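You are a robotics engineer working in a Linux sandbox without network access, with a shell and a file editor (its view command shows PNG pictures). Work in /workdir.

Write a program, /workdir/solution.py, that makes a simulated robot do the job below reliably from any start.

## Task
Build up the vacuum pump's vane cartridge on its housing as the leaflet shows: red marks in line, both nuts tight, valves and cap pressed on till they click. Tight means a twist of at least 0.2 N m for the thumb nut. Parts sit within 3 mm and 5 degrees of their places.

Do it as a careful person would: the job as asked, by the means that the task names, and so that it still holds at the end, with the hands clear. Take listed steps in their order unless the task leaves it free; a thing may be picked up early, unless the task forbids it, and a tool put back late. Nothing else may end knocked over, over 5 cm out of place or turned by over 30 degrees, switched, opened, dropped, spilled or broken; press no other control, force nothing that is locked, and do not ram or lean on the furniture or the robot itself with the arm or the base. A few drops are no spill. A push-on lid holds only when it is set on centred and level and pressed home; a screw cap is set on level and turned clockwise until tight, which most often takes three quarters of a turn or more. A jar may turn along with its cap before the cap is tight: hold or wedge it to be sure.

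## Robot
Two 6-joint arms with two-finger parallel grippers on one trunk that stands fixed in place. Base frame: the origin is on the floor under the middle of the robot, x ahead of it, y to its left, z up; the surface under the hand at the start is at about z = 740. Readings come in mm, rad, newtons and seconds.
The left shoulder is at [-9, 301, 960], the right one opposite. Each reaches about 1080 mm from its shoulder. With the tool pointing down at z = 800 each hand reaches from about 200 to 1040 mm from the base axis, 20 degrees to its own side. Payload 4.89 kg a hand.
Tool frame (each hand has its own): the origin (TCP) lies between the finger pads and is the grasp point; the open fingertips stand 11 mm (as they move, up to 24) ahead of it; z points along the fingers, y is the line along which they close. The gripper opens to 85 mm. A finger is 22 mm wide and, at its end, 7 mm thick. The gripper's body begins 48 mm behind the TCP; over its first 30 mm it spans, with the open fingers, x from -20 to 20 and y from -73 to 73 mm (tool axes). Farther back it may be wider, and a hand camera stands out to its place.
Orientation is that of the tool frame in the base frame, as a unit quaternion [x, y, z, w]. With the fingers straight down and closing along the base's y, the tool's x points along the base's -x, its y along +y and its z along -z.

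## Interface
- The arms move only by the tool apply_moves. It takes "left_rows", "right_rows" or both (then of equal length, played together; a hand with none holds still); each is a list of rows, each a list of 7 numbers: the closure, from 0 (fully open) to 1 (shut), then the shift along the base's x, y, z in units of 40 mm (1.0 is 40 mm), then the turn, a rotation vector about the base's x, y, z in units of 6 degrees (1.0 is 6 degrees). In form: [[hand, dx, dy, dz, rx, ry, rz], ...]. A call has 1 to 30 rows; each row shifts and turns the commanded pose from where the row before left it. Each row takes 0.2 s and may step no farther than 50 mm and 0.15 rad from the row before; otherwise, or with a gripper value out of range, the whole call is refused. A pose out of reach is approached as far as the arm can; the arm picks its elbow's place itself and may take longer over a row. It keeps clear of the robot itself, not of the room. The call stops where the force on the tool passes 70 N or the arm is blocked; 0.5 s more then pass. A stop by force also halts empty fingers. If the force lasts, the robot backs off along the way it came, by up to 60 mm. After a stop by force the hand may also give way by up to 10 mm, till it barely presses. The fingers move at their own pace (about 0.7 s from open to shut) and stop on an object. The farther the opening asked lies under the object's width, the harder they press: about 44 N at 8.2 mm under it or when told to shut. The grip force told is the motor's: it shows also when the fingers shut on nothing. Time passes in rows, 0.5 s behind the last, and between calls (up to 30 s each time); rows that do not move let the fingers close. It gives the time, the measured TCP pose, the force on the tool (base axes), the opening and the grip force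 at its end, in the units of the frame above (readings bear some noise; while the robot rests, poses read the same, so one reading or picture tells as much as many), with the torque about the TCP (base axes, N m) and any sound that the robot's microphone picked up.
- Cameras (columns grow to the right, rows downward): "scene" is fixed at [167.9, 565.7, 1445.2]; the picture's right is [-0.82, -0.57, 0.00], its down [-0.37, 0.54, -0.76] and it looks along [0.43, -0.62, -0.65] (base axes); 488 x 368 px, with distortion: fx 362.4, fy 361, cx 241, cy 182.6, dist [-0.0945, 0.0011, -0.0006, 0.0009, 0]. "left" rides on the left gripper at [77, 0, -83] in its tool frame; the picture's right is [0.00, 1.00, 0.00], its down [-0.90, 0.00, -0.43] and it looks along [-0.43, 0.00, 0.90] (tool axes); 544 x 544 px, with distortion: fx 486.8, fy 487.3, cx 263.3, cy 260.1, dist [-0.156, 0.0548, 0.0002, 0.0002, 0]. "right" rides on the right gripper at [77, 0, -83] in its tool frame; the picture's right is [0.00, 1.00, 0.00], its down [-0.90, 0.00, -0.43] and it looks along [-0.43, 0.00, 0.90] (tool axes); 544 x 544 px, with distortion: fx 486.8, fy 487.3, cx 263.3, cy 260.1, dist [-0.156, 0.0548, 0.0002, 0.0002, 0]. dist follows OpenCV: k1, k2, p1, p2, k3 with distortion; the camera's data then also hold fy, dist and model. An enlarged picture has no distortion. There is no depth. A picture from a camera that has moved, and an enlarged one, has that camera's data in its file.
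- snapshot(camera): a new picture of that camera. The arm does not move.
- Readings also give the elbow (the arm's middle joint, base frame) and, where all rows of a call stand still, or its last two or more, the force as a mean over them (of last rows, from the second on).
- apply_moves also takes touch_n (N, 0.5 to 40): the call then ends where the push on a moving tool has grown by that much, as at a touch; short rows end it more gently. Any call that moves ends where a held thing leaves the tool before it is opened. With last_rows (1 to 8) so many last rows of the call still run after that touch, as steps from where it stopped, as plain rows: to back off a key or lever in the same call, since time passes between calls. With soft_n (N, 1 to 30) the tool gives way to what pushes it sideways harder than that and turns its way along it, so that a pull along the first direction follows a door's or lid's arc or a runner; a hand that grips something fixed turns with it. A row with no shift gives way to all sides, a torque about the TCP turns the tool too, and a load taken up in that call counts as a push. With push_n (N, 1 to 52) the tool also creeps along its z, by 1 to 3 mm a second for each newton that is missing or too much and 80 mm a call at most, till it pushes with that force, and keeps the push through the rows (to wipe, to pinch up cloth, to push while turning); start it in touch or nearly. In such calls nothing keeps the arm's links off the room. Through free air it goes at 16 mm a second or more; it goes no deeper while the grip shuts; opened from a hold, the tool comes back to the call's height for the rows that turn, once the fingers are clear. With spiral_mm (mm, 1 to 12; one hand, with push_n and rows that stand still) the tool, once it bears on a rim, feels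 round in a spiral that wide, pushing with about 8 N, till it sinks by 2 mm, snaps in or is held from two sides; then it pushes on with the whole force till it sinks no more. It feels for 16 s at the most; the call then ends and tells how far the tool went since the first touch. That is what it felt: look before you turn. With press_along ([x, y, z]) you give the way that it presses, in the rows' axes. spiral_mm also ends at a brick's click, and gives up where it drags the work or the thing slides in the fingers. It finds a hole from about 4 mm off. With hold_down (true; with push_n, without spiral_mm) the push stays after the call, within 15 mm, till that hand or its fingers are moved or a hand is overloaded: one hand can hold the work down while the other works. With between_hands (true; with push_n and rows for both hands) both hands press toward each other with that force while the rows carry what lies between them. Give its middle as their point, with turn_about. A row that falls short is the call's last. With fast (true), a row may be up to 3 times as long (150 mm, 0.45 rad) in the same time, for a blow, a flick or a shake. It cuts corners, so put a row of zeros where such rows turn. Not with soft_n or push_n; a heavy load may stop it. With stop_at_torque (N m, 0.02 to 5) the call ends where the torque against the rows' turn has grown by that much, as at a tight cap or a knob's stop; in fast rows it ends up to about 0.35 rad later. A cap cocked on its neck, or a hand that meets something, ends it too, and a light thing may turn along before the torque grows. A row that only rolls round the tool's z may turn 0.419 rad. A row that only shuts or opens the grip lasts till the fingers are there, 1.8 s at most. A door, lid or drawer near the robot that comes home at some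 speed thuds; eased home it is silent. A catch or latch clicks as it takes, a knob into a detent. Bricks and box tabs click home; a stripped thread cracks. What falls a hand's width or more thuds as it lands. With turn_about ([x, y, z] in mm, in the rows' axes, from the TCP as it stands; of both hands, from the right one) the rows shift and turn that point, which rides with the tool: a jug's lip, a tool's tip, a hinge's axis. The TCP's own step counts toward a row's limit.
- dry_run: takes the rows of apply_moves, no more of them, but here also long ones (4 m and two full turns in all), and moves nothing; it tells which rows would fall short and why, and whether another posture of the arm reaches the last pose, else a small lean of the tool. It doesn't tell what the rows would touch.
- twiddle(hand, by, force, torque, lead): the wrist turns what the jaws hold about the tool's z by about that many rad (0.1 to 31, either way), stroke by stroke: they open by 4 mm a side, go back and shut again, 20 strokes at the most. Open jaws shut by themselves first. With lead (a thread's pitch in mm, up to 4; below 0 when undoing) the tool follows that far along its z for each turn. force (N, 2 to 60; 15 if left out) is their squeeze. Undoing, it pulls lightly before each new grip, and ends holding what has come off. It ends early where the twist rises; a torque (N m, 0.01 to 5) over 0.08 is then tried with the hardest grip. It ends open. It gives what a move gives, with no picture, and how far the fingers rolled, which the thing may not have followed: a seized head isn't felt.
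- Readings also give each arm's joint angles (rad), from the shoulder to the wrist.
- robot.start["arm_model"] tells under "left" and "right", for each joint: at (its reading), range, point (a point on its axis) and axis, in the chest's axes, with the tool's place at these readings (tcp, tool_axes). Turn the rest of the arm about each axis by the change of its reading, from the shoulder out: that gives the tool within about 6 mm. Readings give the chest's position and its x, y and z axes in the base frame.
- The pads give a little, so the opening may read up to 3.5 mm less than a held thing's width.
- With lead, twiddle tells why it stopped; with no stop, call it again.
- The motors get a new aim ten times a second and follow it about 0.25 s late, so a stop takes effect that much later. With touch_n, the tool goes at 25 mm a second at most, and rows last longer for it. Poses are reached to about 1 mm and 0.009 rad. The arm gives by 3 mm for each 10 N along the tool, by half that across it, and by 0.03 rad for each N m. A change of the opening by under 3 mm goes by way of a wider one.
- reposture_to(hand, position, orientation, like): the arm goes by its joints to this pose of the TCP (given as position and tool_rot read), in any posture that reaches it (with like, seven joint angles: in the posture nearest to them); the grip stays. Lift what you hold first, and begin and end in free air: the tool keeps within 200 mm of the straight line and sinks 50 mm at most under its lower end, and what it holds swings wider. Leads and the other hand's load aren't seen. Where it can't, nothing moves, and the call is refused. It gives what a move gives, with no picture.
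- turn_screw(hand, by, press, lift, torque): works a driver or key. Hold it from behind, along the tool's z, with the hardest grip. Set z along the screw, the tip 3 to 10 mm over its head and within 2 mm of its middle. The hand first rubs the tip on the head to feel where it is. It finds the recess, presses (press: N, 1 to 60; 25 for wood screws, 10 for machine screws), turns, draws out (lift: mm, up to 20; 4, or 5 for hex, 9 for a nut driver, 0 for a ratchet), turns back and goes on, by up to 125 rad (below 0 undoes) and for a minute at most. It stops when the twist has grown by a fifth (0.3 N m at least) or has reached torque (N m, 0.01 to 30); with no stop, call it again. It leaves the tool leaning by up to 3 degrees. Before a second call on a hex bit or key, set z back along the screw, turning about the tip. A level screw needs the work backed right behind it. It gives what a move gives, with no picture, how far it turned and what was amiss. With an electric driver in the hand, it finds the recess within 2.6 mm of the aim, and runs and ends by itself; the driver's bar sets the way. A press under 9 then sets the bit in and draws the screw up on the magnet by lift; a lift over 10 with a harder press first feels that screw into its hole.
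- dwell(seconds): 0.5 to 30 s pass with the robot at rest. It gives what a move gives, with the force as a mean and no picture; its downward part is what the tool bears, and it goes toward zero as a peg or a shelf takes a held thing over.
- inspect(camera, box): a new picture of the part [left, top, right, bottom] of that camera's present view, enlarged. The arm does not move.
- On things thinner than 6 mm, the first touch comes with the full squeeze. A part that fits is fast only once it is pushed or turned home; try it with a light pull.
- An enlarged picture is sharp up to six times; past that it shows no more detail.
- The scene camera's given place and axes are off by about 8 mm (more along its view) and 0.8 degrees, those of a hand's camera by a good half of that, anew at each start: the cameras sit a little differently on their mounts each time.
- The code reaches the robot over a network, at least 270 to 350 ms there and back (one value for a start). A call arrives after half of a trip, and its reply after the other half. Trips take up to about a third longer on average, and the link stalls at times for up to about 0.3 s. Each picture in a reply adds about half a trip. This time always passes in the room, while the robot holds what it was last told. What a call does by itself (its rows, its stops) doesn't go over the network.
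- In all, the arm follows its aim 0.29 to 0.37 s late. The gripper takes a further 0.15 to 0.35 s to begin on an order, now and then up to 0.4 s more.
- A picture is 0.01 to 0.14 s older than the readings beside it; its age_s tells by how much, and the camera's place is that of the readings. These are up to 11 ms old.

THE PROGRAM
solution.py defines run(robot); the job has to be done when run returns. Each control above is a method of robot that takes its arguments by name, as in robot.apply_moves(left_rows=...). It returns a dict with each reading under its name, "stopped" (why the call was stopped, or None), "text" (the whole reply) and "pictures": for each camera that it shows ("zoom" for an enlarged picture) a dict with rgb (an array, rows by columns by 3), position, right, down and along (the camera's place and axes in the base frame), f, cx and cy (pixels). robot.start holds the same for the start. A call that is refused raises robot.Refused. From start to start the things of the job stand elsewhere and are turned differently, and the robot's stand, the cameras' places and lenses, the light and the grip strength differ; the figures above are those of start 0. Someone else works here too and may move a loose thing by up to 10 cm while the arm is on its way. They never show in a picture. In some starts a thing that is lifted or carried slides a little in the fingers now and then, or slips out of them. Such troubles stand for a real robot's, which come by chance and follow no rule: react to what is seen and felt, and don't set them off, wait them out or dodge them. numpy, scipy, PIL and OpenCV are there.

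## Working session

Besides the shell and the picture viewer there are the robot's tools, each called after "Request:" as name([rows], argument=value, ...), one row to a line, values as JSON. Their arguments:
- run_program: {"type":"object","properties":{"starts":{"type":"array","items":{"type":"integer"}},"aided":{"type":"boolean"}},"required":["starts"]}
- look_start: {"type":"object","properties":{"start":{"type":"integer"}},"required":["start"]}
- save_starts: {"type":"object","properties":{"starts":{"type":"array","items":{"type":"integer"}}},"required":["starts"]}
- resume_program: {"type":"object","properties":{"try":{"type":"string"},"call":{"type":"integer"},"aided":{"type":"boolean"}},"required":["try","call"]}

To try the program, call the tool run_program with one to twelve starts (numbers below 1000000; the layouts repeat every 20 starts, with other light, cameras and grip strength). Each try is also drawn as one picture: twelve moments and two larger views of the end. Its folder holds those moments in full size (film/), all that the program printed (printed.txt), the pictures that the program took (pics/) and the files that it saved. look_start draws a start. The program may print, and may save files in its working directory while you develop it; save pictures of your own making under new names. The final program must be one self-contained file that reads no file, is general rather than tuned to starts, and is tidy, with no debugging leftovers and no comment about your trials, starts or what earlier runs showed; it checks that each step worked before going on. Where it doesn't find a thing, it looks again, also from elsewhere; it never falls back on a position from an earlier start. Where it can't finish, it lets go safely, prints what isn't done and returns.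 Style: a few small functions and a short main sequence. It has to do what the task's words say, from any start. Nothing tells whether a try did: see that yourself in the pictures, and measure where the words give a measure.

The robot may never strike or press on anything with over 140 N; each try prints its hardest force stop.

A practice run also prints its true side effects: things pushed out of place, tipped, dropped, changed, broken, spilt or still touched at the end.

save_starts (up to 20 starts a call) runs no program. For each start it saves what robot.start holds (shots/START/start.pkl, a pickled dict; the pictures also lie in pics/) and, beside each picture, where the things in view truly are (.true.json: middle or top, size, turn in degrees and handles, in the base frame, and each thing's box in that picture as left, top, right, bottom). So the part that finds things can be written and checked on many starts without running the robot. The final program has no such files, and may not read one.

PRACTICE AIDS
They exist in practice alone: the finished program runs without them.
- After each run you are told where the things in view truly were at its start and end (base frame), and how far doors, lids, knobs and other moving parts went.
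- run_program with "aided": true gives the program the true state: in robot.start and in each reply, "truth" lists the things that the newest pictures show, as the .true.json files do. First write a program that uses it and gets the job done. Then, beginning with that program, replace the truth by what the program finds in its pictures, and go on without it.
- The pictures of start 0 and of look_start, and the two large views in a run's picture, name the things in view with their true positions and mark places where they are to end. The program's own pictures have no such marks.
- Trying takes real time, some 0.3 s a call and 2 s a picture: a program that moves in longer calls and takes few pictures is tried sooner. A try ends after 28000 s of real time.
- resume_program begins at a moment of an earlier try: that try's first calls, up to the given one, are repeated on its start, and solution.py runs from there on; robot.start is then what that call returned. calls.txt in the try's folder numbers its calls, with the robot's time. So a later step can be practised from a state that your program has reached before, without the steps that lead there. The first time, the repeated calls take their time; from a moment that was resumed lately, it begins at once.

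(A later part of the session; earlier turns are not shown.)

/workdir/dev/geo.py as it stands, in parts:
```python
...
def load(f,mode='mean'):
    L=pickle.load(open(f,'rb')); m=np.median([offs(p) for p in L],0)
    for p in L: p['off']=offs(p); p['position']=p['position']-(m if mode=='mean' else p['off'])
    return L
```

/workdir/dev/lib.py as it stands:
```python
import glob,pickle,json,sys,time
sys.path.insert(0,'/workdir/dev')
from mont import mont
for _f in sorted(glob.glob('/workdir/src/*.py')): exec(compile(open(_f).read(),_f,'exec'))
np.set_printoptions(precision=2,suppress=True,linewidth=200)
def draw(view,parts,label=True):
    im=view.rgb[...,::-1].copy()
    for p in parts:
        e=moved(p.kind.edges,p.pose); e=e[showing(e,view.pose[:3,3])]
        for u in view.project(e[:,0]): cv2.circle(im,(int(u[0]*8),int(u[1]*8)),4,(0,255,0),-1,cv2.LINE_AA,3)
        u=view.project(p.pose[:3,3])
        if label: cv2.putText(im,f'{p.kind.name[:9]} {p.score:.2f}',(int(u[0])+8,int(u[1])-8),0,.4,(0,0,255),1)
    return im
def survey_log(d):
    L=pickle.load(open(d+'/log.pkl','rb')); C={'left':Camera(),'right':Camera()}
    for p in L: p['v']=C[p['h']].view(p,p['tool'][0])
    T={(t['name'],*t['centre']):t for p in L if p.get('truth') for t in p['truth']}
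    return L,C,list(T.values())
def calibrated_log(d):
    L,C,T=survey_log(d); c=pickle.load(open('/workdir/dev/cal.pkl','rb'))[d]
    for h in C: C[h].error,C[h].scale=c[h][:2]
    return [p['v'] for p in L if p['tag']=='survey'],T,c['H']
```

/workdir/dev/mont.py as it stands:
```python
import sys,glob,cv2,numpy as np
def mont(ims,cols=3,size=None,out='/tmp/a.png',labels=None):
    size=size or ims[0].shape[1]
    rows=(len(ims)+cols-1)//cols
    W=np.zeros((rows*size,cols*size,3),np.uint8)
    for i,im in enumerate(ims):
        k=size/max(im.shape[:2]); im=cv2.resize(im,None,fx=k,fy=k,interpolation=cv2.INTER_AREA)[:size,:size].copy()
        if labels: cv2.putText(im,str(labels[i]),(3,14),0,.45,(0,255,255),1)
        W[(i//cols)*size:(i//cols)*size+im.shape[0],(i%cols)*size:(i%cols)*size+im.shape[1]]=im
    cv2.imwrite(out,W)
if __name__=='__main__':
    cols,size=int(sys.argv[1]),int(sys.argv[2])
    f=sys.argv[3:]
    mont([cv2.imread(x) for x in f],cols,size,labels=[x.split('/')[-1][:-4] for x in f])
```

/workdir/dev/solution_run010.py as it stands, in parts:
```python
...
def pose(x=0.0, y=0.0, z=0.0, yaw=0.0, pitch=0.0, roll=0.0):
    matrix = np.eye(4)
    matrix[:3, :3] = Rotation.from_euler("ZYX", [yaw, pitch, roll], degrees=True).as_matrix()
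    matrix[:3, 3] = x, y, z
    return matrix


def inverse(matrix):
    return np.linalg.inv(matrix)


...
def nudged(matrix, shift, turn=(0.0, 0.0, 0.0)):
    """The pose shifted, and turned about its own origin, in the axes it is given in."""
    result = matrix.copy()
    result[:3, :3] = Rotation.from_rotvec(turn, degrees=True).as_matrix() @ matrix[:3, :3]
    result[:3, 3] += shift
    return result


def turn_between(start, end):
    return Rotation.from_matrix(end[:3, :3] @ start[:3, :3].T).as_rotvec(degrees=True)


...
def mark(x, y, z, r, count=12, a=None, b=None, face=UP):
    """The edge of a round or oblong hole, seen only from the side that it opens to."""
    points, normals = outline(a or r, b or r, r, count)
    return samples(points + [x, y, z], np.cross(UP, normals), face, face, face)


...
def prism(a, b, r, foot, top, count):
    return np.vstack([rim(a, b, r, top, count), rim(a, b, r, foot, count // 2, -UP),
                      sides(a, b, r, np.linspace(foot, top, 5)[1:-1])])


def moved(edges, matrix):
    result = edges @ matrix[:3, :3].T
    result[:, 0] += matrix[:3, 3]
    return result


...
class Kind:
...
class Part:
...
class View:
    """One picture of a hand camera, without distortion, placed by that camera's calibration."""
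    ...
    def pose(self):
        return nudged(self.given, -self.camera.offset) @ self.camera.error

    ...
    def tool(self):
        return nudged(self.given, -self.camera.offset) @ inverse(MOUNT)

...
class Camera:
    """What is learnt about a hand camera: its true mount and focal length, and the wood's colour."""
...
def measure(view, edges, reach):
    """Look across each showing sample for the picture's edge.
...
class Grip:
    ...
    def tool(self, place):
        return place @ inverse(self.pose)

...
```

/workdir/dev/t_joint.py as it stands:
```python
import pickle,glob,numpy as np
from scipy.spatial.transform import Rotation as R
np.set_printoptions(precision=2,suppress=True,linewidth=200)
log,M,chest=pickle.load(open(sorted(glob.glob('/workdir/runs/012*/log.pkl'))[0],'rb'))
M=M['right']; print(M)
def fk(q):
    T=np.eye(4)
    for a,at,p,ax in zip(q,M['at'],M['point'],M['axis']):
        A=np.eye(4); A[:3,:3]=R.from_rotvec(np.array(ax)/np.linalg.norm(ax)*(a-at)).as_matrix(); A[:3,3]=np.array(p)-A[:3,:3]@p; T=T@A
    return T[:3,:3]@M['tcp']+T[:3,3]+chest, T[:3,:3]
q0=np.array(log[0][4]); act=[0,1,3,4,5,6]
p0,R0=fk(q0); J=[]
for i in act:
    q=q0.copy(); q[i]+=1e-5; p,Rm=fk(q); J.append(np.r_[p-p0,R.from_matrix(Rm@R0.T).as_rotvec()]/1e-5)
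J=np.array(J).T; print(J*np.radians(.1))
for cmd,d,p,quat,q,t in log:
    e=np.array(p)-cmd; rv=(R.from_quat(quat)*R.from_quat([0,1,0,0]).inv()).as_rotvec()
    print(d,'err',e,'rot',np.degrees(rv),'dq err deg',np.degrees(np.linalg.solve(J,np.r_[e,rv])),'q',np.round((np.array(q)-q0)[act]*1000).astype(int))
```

```bash
cd /workdir; sed -i 's|np.array(ax)/np.linalg.norm(ax)|np.array(ax)/(np.linalg.norm(ax)+1e-12)|; s|; print(M)||' dev/t_joint.py; python3 dev/t_joint.py
```

```text
[[-0.63 -0.05 -0.6   0.4   0.13  0.  ]
 [ 1.14 -0.02 -0.2   0.13 -0.4   0.  ]
 [ 0.   -1.28 -0.82  0.17  0.    0.  ]
 [-0.   -0.   -0.    0.   -0.    0.  ]
 [ 0.    0.    0.   -0.   -0.   -0.  ]
 [ 0.    0.   -0.   -0.   -0.   -0.  ]]
[ 179.1  361.3 -186.9] err [-0.4 -1.1 -0.3] rot [0. 0. 0.] dq err deg [-0.07 -0.11  0.23  0.12 -0.   -0.07] q [0 0 0 0 0 0]
[0.  0.4 0. ] err [ 0.  -0.6 -0.3] rot [0. 0. 0.] dq err deg [-0.04 -0.03  0.09  0.06 -0.   -0.04] q [ 0  1 -2  0  0  0]
[0.  0.4 0. ] err [ 0.  -1.3 -0.2] rot [0. 0. 0.] dq err deg [-0.1  -0.08  0.16  0.09 -0.   -0.1 ] q [ 0  1 -2  0  0  0]
[0.  0.4 0. ] err [ 0.  -0.6  0. ] rot [0. 0. 0.] dq err deg [-0.04 -0.04  0.07  0.03 -0.   -0.04] q [ 2  3 -4 -2  0  2]
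[0.  0.4 0. ] err [ 0.1 -0.9 -0.2] rot [0. 0. 0.] dq err deg [-0.07 -0.04  0.1   0.06 -0.   -0.07] q [ 2  3 -5 -2  0  2]
[0.  0.4 0. ] err [-0.6 -0.2 -0.3] rot [0. 0. 0.] dq err deg [-0.   -0.07  0.17  0.1  -0.   -0.  ] q [ 4  3 -5 -2  0  4]
[0.  0.4 0. ] err [-0.6 -0.5 -0.2] rot [0. 0. 0.] dq err deg [-0.02 -0.1   0.2   0.1  -0.   -0.02] q [ 4  3 -5 -2  0  4]
[0.  0.4 0. ] err [-0.3  0.4 -0.3] rot [0. 0. 0.] dq err deg [0.04 0.   0.04 0.04 0.   0.04] q [ 5  5 -9 -4  0  5]
[0.  0.4 0. ] err [-0.2 -0.2 -0.2] rot [0. 0. 0.] dq err deg [-0.01 -0.03  0.08  0.05 -0.   -0.01] q [ 5  5 -9 -4  0  5]
[0.  0.4 0. ] err [-0.2 -0.5 -1.1] rot [0. 0. 0.] dq err deg [-0.03 -0.01  0.18  0.18 -0.   -0.03] q [ 5  5 -7  0  0  5]
[0.  0.4 0. ] err [-0.8 -0.2 -0.2] rot [0. 0. 0.] dq err deg [ 0.  -0.1  0.2  0.1  0.   0. ] q [ 5  5 -7 -4  0  5]
[0.  0.4 0. ] err [ 0.  -0.1 -0.2] rot [0. 0. 0.] dq err deg [-0.01  0.    0.03  0.03 -0.   -0.01] q [  7   7 -12  -6   0   5]
[0.  0.4 0. ] err [-0.6  0.3 -0.2] rot [0. 0. 0.] dq err deg [ 0.04 -0.04  0.11  0.06  0.    0.04] q [  7   7 -10  -4   0   7]
[0.  0.4 0. ] err [-0.6 -0.1 -0.2] rot [0. 0. 0.] dq err deg [ 0.01 -0.07  0.15  0.08  0.    0.01] q [  7   7 -10  -4   0   7]
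[0.  0.4 0. ] err [-0.6 -0.5 -0.2] rot [0. 0. 0.] dq err deg [-0.02 -0.1   0.2   0.1  -0.   -0.02] q [  7   7 -10  -4   0   7]
[ 0.  -0.4  0. ] err [-0.6 -0.1 -0.2] rot [0. 0. 0.] dq err deg [ 0.01 -0.07  0.15  0.08  0.    0.01] q [  7   7 -10  -4   0   7]
[ 0.  -0.4  0. ] err [-0.5  0.4 -1.5] rot [0. 0. 0.] dq err deg [0.04 0.03 0.17 0.21 0.   0.04] q [  7   7 -10  -2   0   7]
[ 0.  -0.4  0. ] err [-0.2  0.1 -0.1] rot [0. 0. 0.] dq err deg [ 0.01 -0.01  0.04  0.02  0.    0.01] q [  7   7 -12  -4   0   7]
[ 0.  -0.4  0. ] err [-0.7 -0.2 -0.2] rot [0. 0. 0.] dq err deg [ 0.   -0.09  0.18  0.09  0.    0.  ] q [ 5  5 -7 -2  0  5]
[ 0.  -0.4  0. ] err [-0.7  0.3 -0.3] rot [0. 0. 0.] dq err deg [ 0.04 -0.05  0.13  0.08  0.    0.04] q [ 5  5 -7 -2  0  5]
[ 0.  -0.4  0. ] err [-0.7  0.7 -0.3] rot [0. 0. 0.] dq err deg [ 0.07 -0.03  0.09  0.06  0.    0.07] q [ 5  5 -7 -2  0  5]
[ 0.  -0.4  0. ] err [-0.3  0.2 -0.2] rot [0. 0. 0.] dq err deg [ 0.02 -0.01  0.06  0.04  0.    0.02] q [ 5  5 -9 -4  0  5]
[ 0.  -0.4  0. ] err [-0.3  0.6 -0.2] rot [0. 0. 0.] dq err deg [0.05 0.01 0.01 0.02 0.   0.05] q [ 5  5 -9 -4  0  5]
[ 0.  -0.4  0. ] err [ 0.3  0.1 -0.2] rot [0. 0. 0.] dq err deg [ 0.    0.05 -0.06 -0.01  0.    0.  ] q [ 4  5 -9 -4  0  4]
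[ 0.  -0.4  0. ] err [ 0.2 -0.8 -0.3] rot [0. 0. 0.] dq err deg [-0.06 -0.02  0.07  0.06 -0.   -0.06] q [ 2  3 -4 -2  0  2]
[ 0.  -0.4  0. ] err [ 0.2 -0.5 -0.3] rot [0. 0. 0.] dq err deg [-0.04  0.    0.04  0.04 -0.   -0.04] q [ 2  3 -5 -2  0  2]
[ 0.  -0.4  0. ] err [ 0.2 -0.1 -0.3] rot [0. 0. 0.] dq err deg [-0.01  0.03 -0.01  0.02 -0.   -0.01] q [ 2  3 -5 -2  0  2]
[ 0.  -0.4  0. ] err [ 0.2  0.3 -0.3] rot [0. 0. 0.] dq err deg [ 0.02  0.06 -0.05  0.01  0.    0.02] q [ 2  3 -5 -2  0  2]
[ 0.  -0.4  0. ] err [ 0.7  0.  -0.2] rot [0. 0. 0.] dq err deg [-0.02  0.09 -0.13 -0.04 -0.   -0.02] q [ 0  3 -5 -2  0  0]
[-80.   0.   0.] err [ 0.8 -1.5 -0.1] rot [ 0.   -0.11  0.  ] dq err deg [-0.12 -0.05  0.13  0.19  0.04 -0.12] q [  37 -157  260  103    0   37]
[80.  0.  0.] err [-0.1 -1.7 -1.1] rot [0.   0.11 0.  ] dq err deg [-0.14 -0.03  0.18  0.05 -0.04 -0.14] q [-2  0  2  0  0 -2]
[-80.   0.   0.] err [-0.5  0.1  0.1] rot [ 0.   -0.11  0.  ] dq err deg [ 0.03 -0.11  0.2   0.2   0.04  0.03] q [  40 -159  260  103    0   40]
[80.  0.  0.] err [-2.2 -0.7 -0.6] rot [0. 0. 0.] dq err deg [ 0.   -0.29  0.58  0.3   0.    0.  ] q [ 2 -4  7  3  0  2]
[-80.   0.   0.] err [-2.  -0.3 -0.5] rot [ 0.   -0.11  0.  ] dq err deg [ 0.04 -0.29  0.6   0.42  0.04  0.04] q [  40 -161  267  106    0   40]
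[80.  0.  0.] err [-0.4  0.5  0. ] rot [0.   0.11 0.  ] dq err deg [ 0.03  0.04 -0.09 -0.16 -0.04  0.03] q [ 2  1 -4 -4  0  2]
[-80.   0.   0.] err [-0.8 -0.1 -0.6] rot [ 0.   -0.11  0.  ] dq err deg [ 0.02 -0.13  0.34  0.32  0.04  0.02] q [  39 -159  262  104    0   39]
[80.  0.  0.] err [-1.6  0.8  0.1] rot [0. 0. 0.] dq err deg [ 0.1  -0.15  0.23  0.09  0.    0.1 ] q [2 0 0 0 0 2]
[-80.   0.   0.] err [-1.4 -0.2 -0.5] rot [ 0.   -0.11  0.  ] dq err deg [ 0.03 -0.21  0.47  0.36  0.04  0.03] q [  40 -159  265  106    0   40]
[80.  0.  0.] err [-0.8  0.9 -0.4] rot [0.   0.11 0.  ] dq err deg [ 0.07  0.03 -0.02 -0.1  -0.04  0.07] q [ 2  1 -2 -2  0  2]
[-80.   0.   0.] err [ 0.1 -1.2  0.6] rot [ 0.   -0.11  0.  ] dq err deg [-0.08 -0.15  0.18  0.15  0.04 -0.08] q [  37 -159  260  103    0   37]
[80.  0.  0.] err [-1.3  0.  -0.8] rot [0. 0. 0.] dq err deg [ 0.03 -0.12  0.33  0.21  0.    0.03] q [2 0 2 1 0 2]
[ 0.  0. 40.] err [-1.2  0.  -0.2] rot [0. 0. 0.] dq err deg [ 0.03 -0.14  0.26  0.13  0.    0.03] q [  2 -28 -58 -86   0   2]
[  0.   0. -40.] err [-0.4 -0.9 -1.1] rot [0. 0. 0.] dq err deg [-0.06 -0.06  0.27  0.21 -0.   -0.06] q [0 0 2 1 0 0]
[ 0.  0. 40.] err [-0.1  0.4 -0.4] rot [0. 0. 0.] dq err deg [0.03 0.03 0.01 0.04 0.   0.03] q [  2 -25 -63 -88   0   2]
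[  0.   0. -40.] err [-1.4  0.9  0.2] rot [0. 0. 0.] dq err deg [ 0.1  -0.12  0.17  0.05  0.    0.1 ] q [2 0 0 0 0 2]
[ 0.  0. 40.] err [-0.5  0.1  1.3] rot [0. 0. 0.] dq err deg [ 0.02 -0.11 -0.01 -0.12  0.    0.02] q [  2 -28 -63 -89   0   2]
[  0.   0. -40.] err [-0.6  0.1  0.7] rot [0. 0. 0.] dq err deg [ 0.02 -0.1   0.06 -0.04  0.    0.02] q [ 2  0 -2 -2  0  2]
[ 0.  0. 40.] err [-1.7 -0.4  1.9] rot [0. 0. 0.] dq err deg [ 0.01 -0.32  0.25 -0.07  0.    0.01] q [  0 -32 -59 -89   0   0]
[  0.   0. -40.] err [-2.   1.4  1.2] rot [0. 0. 0.] dq err deg [ 0.15 -0.2   0.16 -0.04  0.    0.15] q [ 4 -2  0 -2  0  4]
[ 0.13 -0.13  0.64] err [-2.03  1.53  0.56] rot [0. 0. 0.] dq err deg [ 0.16 -0.17  0.2   0.03  0.    0.16] q [ 4 -2  0 -2  0  4]
[ 0.07 -0.5   0.17] err [-1.59  1.03  0.49] rot [0. 0. 0.] dq err deg [ 0.12 -0.15  0.18  0.03  0.    0.12] q [ 2 -2  0 -2  0  2]
[ 1.25  1.14 -0.95] err [-1.54  0.59  0.74] rot [0. 0. 0.] dq err deg [ 0.08 -0.18  0.19  0.01  0.    0.08] q [ 2  1 -5 -2  0  2]
[-1.7  -0.78  0.08] err [-1.64  0.47  0.35] rot [0. 0. 0.] dq err deg [ 0.07 -0.18  0.26  0.08  0.    0.07] q [ 2 -2  3  1  0  2]
[-2.25 -0.14 -1.23] err [-0.59  0.81 -0.62] rot [0. 0. 0.] dq err deg [0.07 0.01 0.08 0.09 0.   0.07] q [ 4 -4 10  8  0  4]
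[ 0.02 -0.42  0.07] err [-0.71  1.23 -0.68] rot [0. 0. 0.] dq err deg [0.11 0.03 0.06 0.09 0.   0.11] q [ 4 -4 10  7  0  2]
[1.16 1.29 0.24] err [-1.07  0.34 -0.72] rot [0. 0. 0.] dq err deg [ 0.05 -0.08  0.24  0.16  0.    0.05] q [4 0 7 5 0 4]
[ 1.77 -0.8   0.65] err [-1.04  0.34 -0.57] rot [0. 0. 0.] dq err deg [ 0.05 -0.08  0.22  0.14  0.    0.05] q [0 1 0 1 0 0]
[ 0.77  0.2  -0.64] err [-1.11  0.75 -0.82] rot [0. 0. 0.] dq err deg [ 0.08 -0.05  0.21  0.16  0.    0.08] q [ 2  3 -2  1  0  2]
[-1.28 -0.41  0.51] err [-0.72  0.26 -0.04] rot [0. 0. 0.] dq err deg [ 0.04 -0.07  0.12  0.05  0.    0.04] q [0 0 2 1 0 0]
[-0.99 -0.04 -0.02] err [-0.54 -0.2  -0.02] rot [0. 0. 0.] dq err deg [-0.   -0.08  0.14  0.06 -0.   -0.  ] q [ 0 -2  5  3  0  0]
[0.86 0.39 0.5 ] err [-0.7   0.11 -0.52] rot [0. 0. 0.] dq err deg [ 0.02 -0.05  0.17  0.12  0.    0.02] q [0 0 0 1 0 0]
[-0.59 -0.07  0.78] err [-0.1   0.07 -0.3 ] rot [0. 0. 0.] dq err deg [0.01 0.01 0.04 0.04 0.   0.01] q [0 0 0 0 0 0]
[ 1.73 -1.18  1.28] err [-0.34 -0.45  0.53] rot [0. 0. 0.] dq err deg [-0.02 -0.09  0.08 -0.01 -0.   -0.02] q [-2 -2 -4 -6  0 -2]
[ 1.06  1.22 -0.36] err [-0.   -0.57  0.09] rot [0. 0. 0.] dq err deg [-0.04 -0.04  0.06  0.02 -0.   -0.04] q [ -2   3 -10  -7   0  -2]
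[-0.91  1.53  1.45] err [-0.39 -0.39 -0.46] rot [0. 0. 0.] dq err deg [-0.02 -0.05  0.16  0.11 -0.   -0.02] q [  2   1 -10  -9   0   2]
[ 1.48  0.93 -0.59] err [-0.76 -0.72  0.03] rot [0. 0. 0.] dq err deg [-0.03 -0.14  0.24  0.1  -0.   -0.03] q [  2   5 -16 -11   0   2]
[-1.98 -0.67 -0.11] err [-1.29 -0.55 -1.06] rot [0. 0. 0.] dq err deg [-0.01 -0.15  0.41  0.27 -0.   -0.01] q [ 2  0 -5 -4  0  2]
[-1.46 -0.07 -0.31] err [-0.72 -0.58 -0.75] rot [0. 0. 0.] dq err deg [-0.03 -0.09  0.27  0.18 -0.   -0.03] q [ 2 -2  0 -2  0  2]
[ 0.96 -1.63 -1.31] err [-0.68 -0.55 -0.14] rot [0. 0. 0.] dq err deg [-0.02 -0.11  0.22  0.1  -0.   -0.02] q [ 0  0  0 -2  0  0]
[-0.46 -1.13  1.49] err [-0.92 -0.13 -0.33] rot [0. 0. 0.] dq err deg [ 0.01 -0.11  0.23  0.13  0.    0.01] q [ 0 -4  2 -2  0  0]
[-0.38  0.71 -0.96] err [-1.34 -0.04  0.43] rot [0. 0. 0.] dq err deg [ 0.03 -0.18  0.25  0.06  0.    0.03] q [ 0 -6  3 -2  0  0]
[1.81 1.49 0.22] err [-1.05 -0.23  0.51] rot [0. 0. 0.] dq err deg [ 0.01 -0.17  0.2   0.04  0.    0.01] q [ 2  1 -7 -7  0  2]
[-2.52 -0.23  0.21] err [-0.83 -0.3   0.4 ] rot [0. 0. 0.] dq err deg [-0.   -0.14  0.18  0.04 -0.   -0.  ] q [ 2 -4  2 -2  0  2]
[ 1.44 -0.83  1.28] err [-0.88  0.23 -0.18] rot [0. 0. 0.] dq err deg [ 0.04 -0.08  0.17  0.09  0.    0.04] q [ 2 -2 -4 -7  0  2]
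[-1.31 -0.62  0.01] err [-0.66  0.25 -0.09] rot [0. 0. 0.] dq err deg [ 0.03 -0.06  0.12  0.06  0.    0.03] q [ 0 -6  2 -4  0  0]
[ 0.45  2.23 -0.74] err [-0.61 -0.48 -0.55] rot [0. 0. 0.] dq err deg [-0.02 -0.08  0.22  0.14 -0.   -0.02] q [ 4 -2 -2 -4  0  4]
[-0.37 -0.82 -1.8 ] err [-0.95 -0.06 -0.76] rot [0. 0. 0.] dq err deg [ 0.02 -0.09  0.26  0.18  0.    0.02] q [ 2 -2  5  3  0  2]
[-0.9   0.43  0.41] err [-0.94  0.31 -0.27] rot [0. 0. 0.] dq err deg [ 0.05 -0.08  0.18  0.1   0.    0.05] q [ 4 -4  3  0  0  4]
[ 1.94 -1.08  1.4 ] err [-1.59 -0.41 -0.47] rot [0. 0. 0.] dq err deg [ 0.01 -0.2   0.41  0.21  0.    0.01] q [ 2 -4  2 -2  0  2]
```

```bash
cd /workdir
cat >> dev/lib.py <<'EOF'
KINDS={k.name:k for k in list(globals().values()) if isinstance(k,Kind)}
def loadv(f):
    label,pic,err,scale,off,wood,parts=pickle.load(open(f,'rb'))[:7]
    c=Camera(); c.error,c.scale,c.offset,c.wood=err,scale,off,wood
    return label,View(pic,c),[Part(KINDS[n],p,s) for n,p,s in parts]
EOF
cat > dev/t_hand.py <<'EOF'
exec(open('/workdir/dev/lib.py').read())
label,v,(p,)=loadv('runs/010_start0/v008.pkl')
print(inverse(v.tool)@p.pose)
nom=pose(0.2,0,32.06)@ (lambda m:(m))(np.block([[np.round((inverse(v.tool)@p.pose)[:3,:3]),np.zeros((3,1))],[np.zeros((1,3)),np.ones((1,1))]]))
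res=[]
for dx in (-4,-2,0,2,4):
  for dz in (-3,0,3,6):
    for a in (-8,0,8):
        g=v.tool@nudged(nom,[dx,0,dz],[0,a,0])
        s=fit([v],p.kind,g,(3,.3,3,.5,5,.7),2,v.tool); h=inverse(v.tool)@s.pose
        res.append((s.score,h[:3,3]-nom[:3,3],turn_between(nom,h),s))
res.sort(key=lambda r:-r[0])
for r in res[:6]: print(r[:3])
cv2.imwrite('/tmp/a.png',cv2.resize(draw(v,[res[0][3]]),None,fx=1.5,fy=1.5))
EOF
export OMP_NUM_THREADS=1 OPENBLAS_NUM_THREADS=1; python3 dev/t_hand.py
```

```text
[[-1.    0.02  0.07 -0.71]
 [ 0.02  1.    0.01  0.41]
 [-0.07  0.01 -1.   33.86]
 [ 0.    0.    0.    1.  ]]
(np.float64(0.8406677611289624), array([ 0.94, -0.11,  3.67]), array([ 0.16, -0.23,  0.15]))
(np.float64(0.8403260154151144), array([ 0.94, -0.11,  3.68]), array([ 0.16, -0.23,  0.14]))
(np.float64(0.8363564820443116), array([ 0.93, -0.11,  3.68]), array([ 0.16, -0.23,  0.15]))
(np.float64(0.8362066026166779), array([ 0.95, -0.11,  3.67]), array([ 0.15, -0.22,  0.15]))
(np.float64(0.8359075094040905), array([ 0.94, -0.11,  3.68]), array([ 0.16, -0.23,  0.14]))
(np.float64(0.8358625341107835), array([ 0.94, -0.11,  3.67]), array([ 0.16, -0.23,  0.15]))
```

View /tmp/a.png

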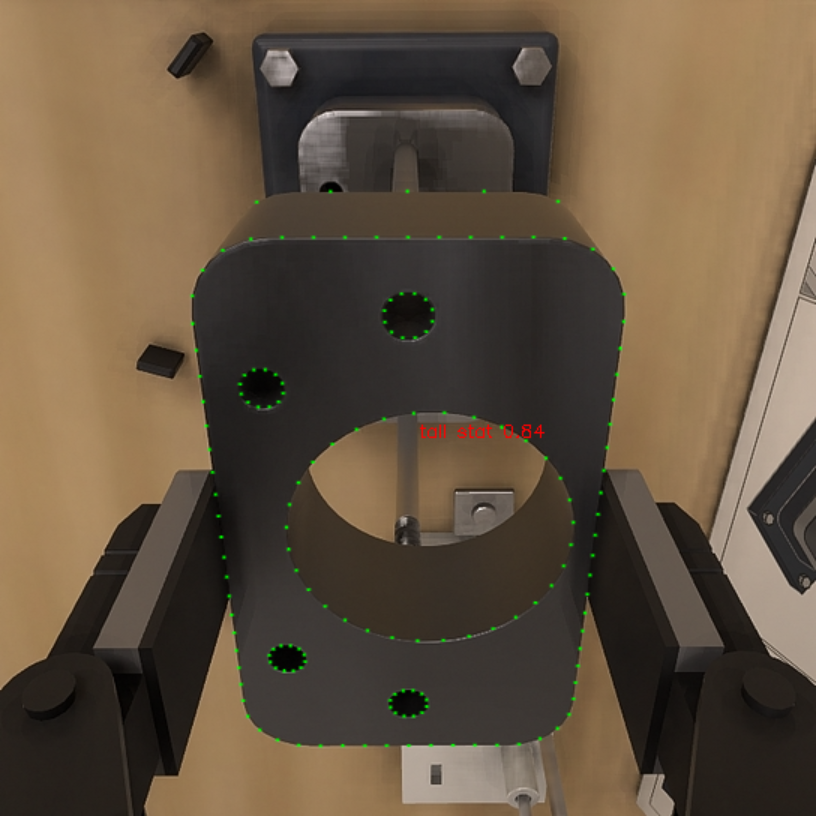

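```bash
cd /workdir; cat > dev/t_show.py <<'EOF'
exec(open('/workdir/dev/lib.py').read())
ims=[]
for i,f in enumerate(sys.argv[3:]):
    label,v,ps=loadv(f); cv2.imwrite(f'/tmp/s_{i:02d}.png',v.rgb[...,::-1]); ims.append(f'/tmp/s_{i:02d}.png')
import os; os.system(f'python3 dev/mont.py {sys.argv[1]} {sys.argv[2]} '+' '.join(ims))
EOF
python3 dev/t_show.py 4 400 runs/010_start0/v0{46,47,49,51,52,53,54,55,40,41,10,25}.pkl
```

```text
(no output)
```

View /tmp/a.png

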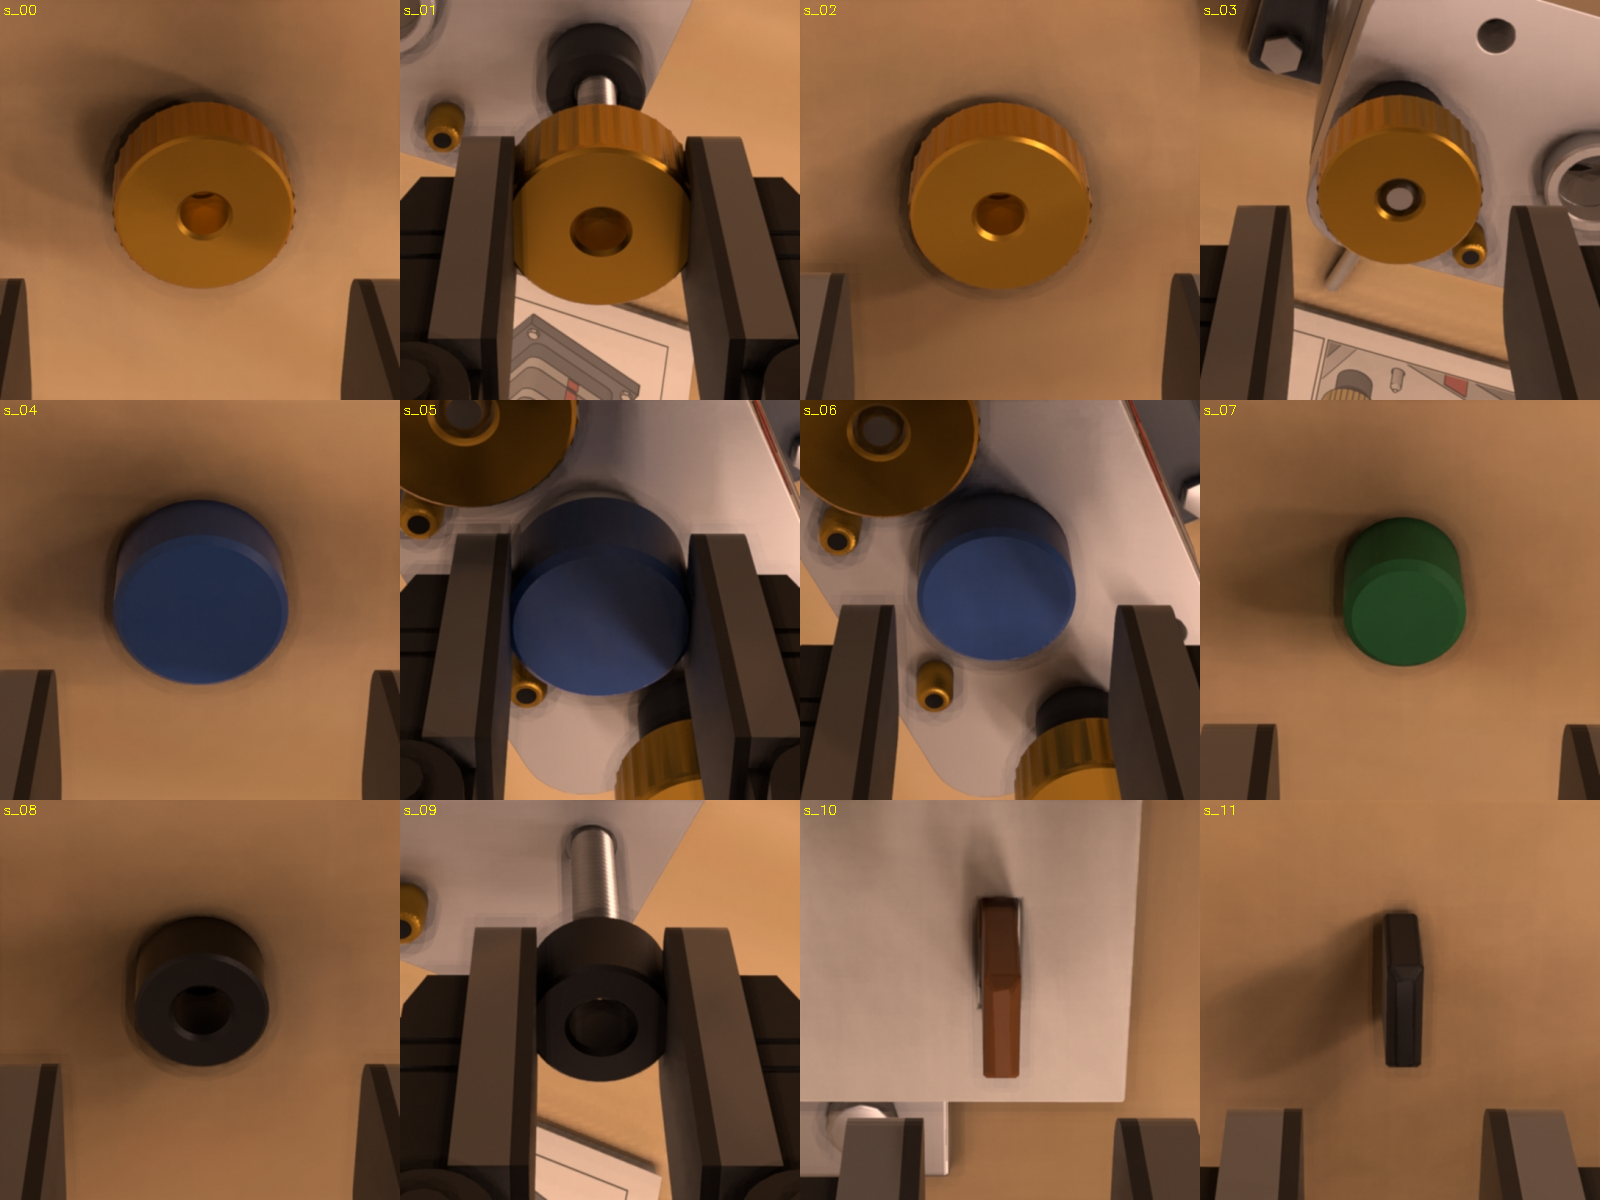

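```bash
cd /workdir; cat > dev/t_shape.py <<'EOF'
exec(open('/workdir/dev/lib.py').read())
from scipy.optimize import minimize
def data(nums, zs):
    out=[]
    for (s,n),z in zip(nums,zs):
        l,v,(p,)=loadv(f'runs/010_start{s}/v{n:03d}.pkl')
        c=p.pose[:3,3].copy(); ray=c-v.pose[:3,3]
        if l=='in hand': z=(v.tool@[0,0,z,1])[2]
        c=c+ray*(z-c[2])/ray[2]
        out.append((v,pose(*c)))
    return out
def run(name,make,x0,D):
    def cost(x,show=False):
        k=Kind(name,'x',(10,10,10,10),0,make(*x)); tot=0; R=[]
        for v,g in D:
            p=fit([v],k,g,(3,3,0,0,0,0),1.2); 
            _,_,gaps,w=measure(v,moved(k.edges,p.pose),8); tot+=(w*np.exp(-(gaps/2.5)**2)).mean()
            if show:
                q=fit([v],k,p.pose,(3,3,3,0,0,0),1.0); print('  ',p.score,q.pose[:3,3]-p.pose[:3,3])
        return -tot/len(D)
    x0=np.array(x0,float)
    r=minimize(cost,x0,method='Nelder-Mead',options=dict(initial_simplex=np.vstack([x0,x0+0.4*np.eye(len(x0))]),xatol=.03,fatol=.002,maxfev=250))
    print(name,r.x,r.fun); cost(r.x,True)
run('nut',lambda r,f,t,h,hz:np.vstack([prism(r,r,r,f,t,40),mark(0,0,hz,h,16)]),[12.1,5.5,14.2,3.7,15],data([(0,46),(0,49),(16,46),(16,49),(0,47),(0,50),(0,48)],[740]*4+[30.8,30.6,852]))
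run('cap',lambda r,f,t:prism(r,r,r,f,t,40),[12.1,.5,10.8],data([(0,52),(16,52),(0,53),(0,54)],[740,740,29.0,842]))
run('collar',lambda r,f,t,h,hz:np.vstack([prism(r,r,r,f,t,40),mark(0,0,hz,h,16)]),[8,.3,9.7,3.9,10],data([(0,40),(0,43),(16,40),(16,43),(0,41),(0,44),(0,42),(0,45)],[740]*4+[27.2,26.5,842,842]))
run('seal',lambda r,f,t,h,hz:np.vstack([prism(r,r,r,f,t,40),mark(0,0,hz,h,24)]),[11,.3,7.7,6.6,7.3],data([(0,1),(16,1),(0,2)],[740]*2+[26.2]))
run('valve',lambda r,f,t:prism(r,r,r,f,t,40),[7,.3,11.1],data([(0,55),(0,58),(0,56),(0,57),(0,60)],[740,740,29.2,842,842]))
EOF
export OMP_NUM_THREADS=1 OPENBLAS_NUM_THREADS=1; time python3 dev/t_shape.py; python3 - <<'EOF'
import json,glob
for t in json.load(open(glob.glob('/workdir/shots/0/pics/*scene*true.json')[0])): print(t)
EOF
```

```text
nut [12.5   4.86 14.7   3.97 15.38] -0.7846134079475954
   0.8521938156944407 [ 0.02  0.01 -0.04]
   0.8266775109252451 [ 0.13 -0.02 -0.22]
   0.8342322294266733 [ 0.13  0.01 -0.26]
   0.8232528959979699 [-0.08 -0.05  0.16]
   0.6984659141137871 [-0.24 -0.09  0.32]
   0.6921793709980201 [ 0.42  0.14 -0.57]
   0.8335718033653894 [ 0.17  0.08 -0.27]
cap [12.17  0.29 11.22] -0.8418478848825802
   0.9118912157698988 [-0.05 -0.01  0.1 ]
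   0.9194530932439411 [-0.18 -0.01  0.35]
   0.7388734137996457 [ 0.01  0.05 -0.07]
   0.8332362421903775 [-0.02 -0.05  0.08]
collar [ 7.96  0.61  9.57  3.95 10.21] -0.7416068259245499
   0.8363546753343856 [ 0. -0. -0.]
   0.8203826185778549 [-0.22 -0.01  0.36]
   0.8373889485216295 [-0.32 -0.01  0.6 ]
   0.8105325125677534 [-0.21 -0.01  0.38]
   0.7021630435332047 [ 0.15  0.09 -0.22]
   0.7829091325745582 [ 0.12  0.03 -0.16]
   0.6479618641482402 [ 0.05  0.03 -0.09]
   0.7109465458426655 [ 0.15  0.04 -0.28]
seal [11.01  0.23  7.9   6.59  7.4 ] -0.7905265537230969
   0.8701539942628984 [ 0.15  0.11 -0.3 ]
   0.9214606302309907 [-0.16 -0.01  0.31]
   0.6058120774524783 [-0.16 -0.17  0.27]
valve [ 6.97  0.36 11.33] -0.8993056078264818
   0.9203144484594775 [ 0. -0. -0.]
   0.9655133586011159 [ 0.01 -0.13  0.25]
   0.7910136320876199 [-0.17  0.01  0.24]
   0.9505031984681206 [ 0.19 -0.01 -0.31]
   0.9516520735426632 [ 0.12  0.01 -0.19]
time_s
things
real	0m44.268s
user	0m42.487s
sys	0m0.232s
```

```bash
cd /workdir; python3 - <<'EOF'
import json,glob
seen=set()
for f in glob.glob('/workdir/shots/*/pics/*true.json'):
  for t in json.load(open(f))['things']:
    if t['name'] not in seen: seen.add(t['name']); print(t)
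EOF
ls pics | head -30; ls dev
```

```text
{'name': 'shaft seal', 'centre': [802.0, -173.0, 744.0], 'size': [22.0, 22.0, 8.0], 'yaw': 113.0, 'tilt': 0, 'foot_top_z': [740.0, 748.0], 'box': [299, 141, 307, 150]}
{'name': 'tall rotor', 'centre': [553.0, 241.0, 752.0], 'size': [35.0, 35.0, 24.0], 'yaw': 148.0, 'tilt': 0, 'foot_top_z': [740.0, 764.0], 'box': [101, 149, 118, 165]}
{'name': 'tall stator', 'centre': [606.0, 116.0, 752.0], 'size': [96.0, 58.0, 24.0], 'yaw': -117.0, 'tilt': 0, 'foot_top_z': [740.0, 764.0], 'box': [144, 139, 183, 181]}
{'name': 'tall vane', 'centre': [728.0, -206.0, 764.0], 'size': [13.0, 4.0, 24.0], 'yaw': -90.0, 'tilt': 0, 'foot_top_z': [752.0, 775.0], 'box': [300, 171, 306, 177]}
{'name': 'short rotor', 'centre': [418.0, 7.0, 748.0], 'size': [35.0, 35.0, 16.0], 'yaw': 120.0, 'tilt': 0, 'foot_top_z': [740.0, 756.0], 'box': [155, 240, 171, 256]}
{'name': 'short stator', 'centre': [684.0, 261.0, 748.0], 'size': [96.0, 58.0, 16.0], 'yaw': -80.0, 'tilt': 0, 'foot_top_z': [740.0, 756.0], 'box': [115, 97, 151, 122]}
{'name': 'short vane', 'centre': [609.0, 33.0, 748.0], 'size': [13.0, 4.0, 16.0], 'yaw': 173.0, 'tilt': 0, 'foot_top_z': [740.0, 755.0]}
{'name': 'middle plate', 'centre': [732.0, 139.0, 745.0], 'size': [96.0, 58.0, 10.0], 'yaw': -83.0, 'tilt': 0, 'foot_top_z': [740.0, 750.0], 'box': [160, 101, 202, 132]}
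{'name': 'end cover', 'centre': [539.0, -259.0, 749.0], 'size': [96.0, 58.0, 19.0], 'yaw': 90.0, 'tilt': 0, 'foot_top_z': [740.0, 759.0], 'box': [266, 236, 311, 274]}
{'name': 'dowel pin', 'centre': [764.0, -224.0, 794.0], 'size': [5.0, 5.0, 84.0], 'yaw': -90.0, 'tilt': 0, 'foot_top_z': [752.0, 837.0], 'box': [316, 153, 323, 163]}
{'name': 'spacer collar', 'centre': [567.0, -29.0, 745.0], 'size': [16.0, 16.0, 10.0], 'yaw': -11.0, 'tilt': 0, 'foot_top_z': [740.0, 750.0], 'box': [204, 197, 211, 204]}
{'name': 'thumb nut', 'centre': [800.0, -17.0, 747.0], 'size': [25.0, 25.0, 15.0], 'yaw': -38.0, 'tilt': 0, 'foot_top_z': [740.0, 755.0], 'box': [242, 114, 252, 125]}
{'name': 'exhaust valve', 'centre': [807.0, -132.0, 746.0], 'size': [14.0, 14.0, 12.0], 'yaw': 154.0, 'tilt': 0, 'foot_top_z': [740.0, 752.0], 'box': [214, 105, 219, 111]}
base.py
cal.pkl
collect.py
debug.py
exp_head.py
geo.py
lib.py
mont.py
prep.py
solution_run010.py
t_det.py
t_hand.py
t_house.py
t_joint.py
t_plan.py
t_shape.py
t_show.py
```

```bash
cd /workdir; ls runs/010_start0/pics | grep -v json | tr '\n' ' ' | cut -c1-1500; echo; ls runs/010_start0/film; python3 dev/mont.py 4 400 $(ls runs/010_start0/pics/*_right.png | tail -14 | head -12)
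```

```text
000_left.png 000_right.png 000_scene.png 003_right.png 006_right.png 008_right.png 011_right.png 013_right.png 016_right.png 018_right.png 020_right.png 024_zoom.png 028_zoom.png 032_zoom.png 036_zoom.png 040_zoom.png 044_left.png 046_left.png 049_left.png 051_left.png 053_left.png 057_zoom.png 061_zoom.png 065_zoom.png 068_zoom.png 072_zoom.png 076_right.png 080_zoom.png 098_zoom.png 103_zoom.png 105_right.png 109_zoom.png 131_zoom.png 136_zoom.png 140_left.png 143_zoom.png 155_zoom.png 161_zoom.png 165_right.png 168_zoom.png 191_zoom.png 195_zoom.png 197_right.png 201_zoom.png 222_zoom.png 226_zoom.png 229_right.png 232_zoom.png 247_zoom.png 252_zoom.png 256_left.png 259_zoom.png 273_zoom.png 277_zoom.png 279_left.png 282_zoom.png 305_zoom.png 310_zoom.png 313_right.png 316_zoom.png 338_zoom.png 343_zoom.png 345_right.png 348_zoom.png 364_zoom.png 369_zoom.png 371_right.png 374_zoom.png 388_zoom.png 393_zoom.png 395_right.png 399_zoom.png 410_zoom.png 414_zoom.png 416_right.png 420_zoom.png 435_zoom.png 440_zoom.png 442_right.png 446_zoom.png 467_zoom.png 472_zoom.png 474_right.png 477_zoom.png 490_zoom.png 495_zoom.png 497_right.png 500_zoom.png 511_zoom.png 521_zoom.png 523_right.png 527_zoom.png 547_zoom.png 557_zoom.png 559_right.png 562_zoom.png 581_zoom.png 586_zoom.png 588_right.png 591_zoom.png 612_zoom.png 618_zoom.png 620_right.png 623_zoom.png 638_zoom.png 643_zoom.png 

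00_0s.png
01_45s.png
02_69s.png
03_144s.png
04_203s.png
05_283s.png
06_352s.png
07_490s.png
08_675s.png
09_956s.png
10_1117s.png
11_1287s.png
```

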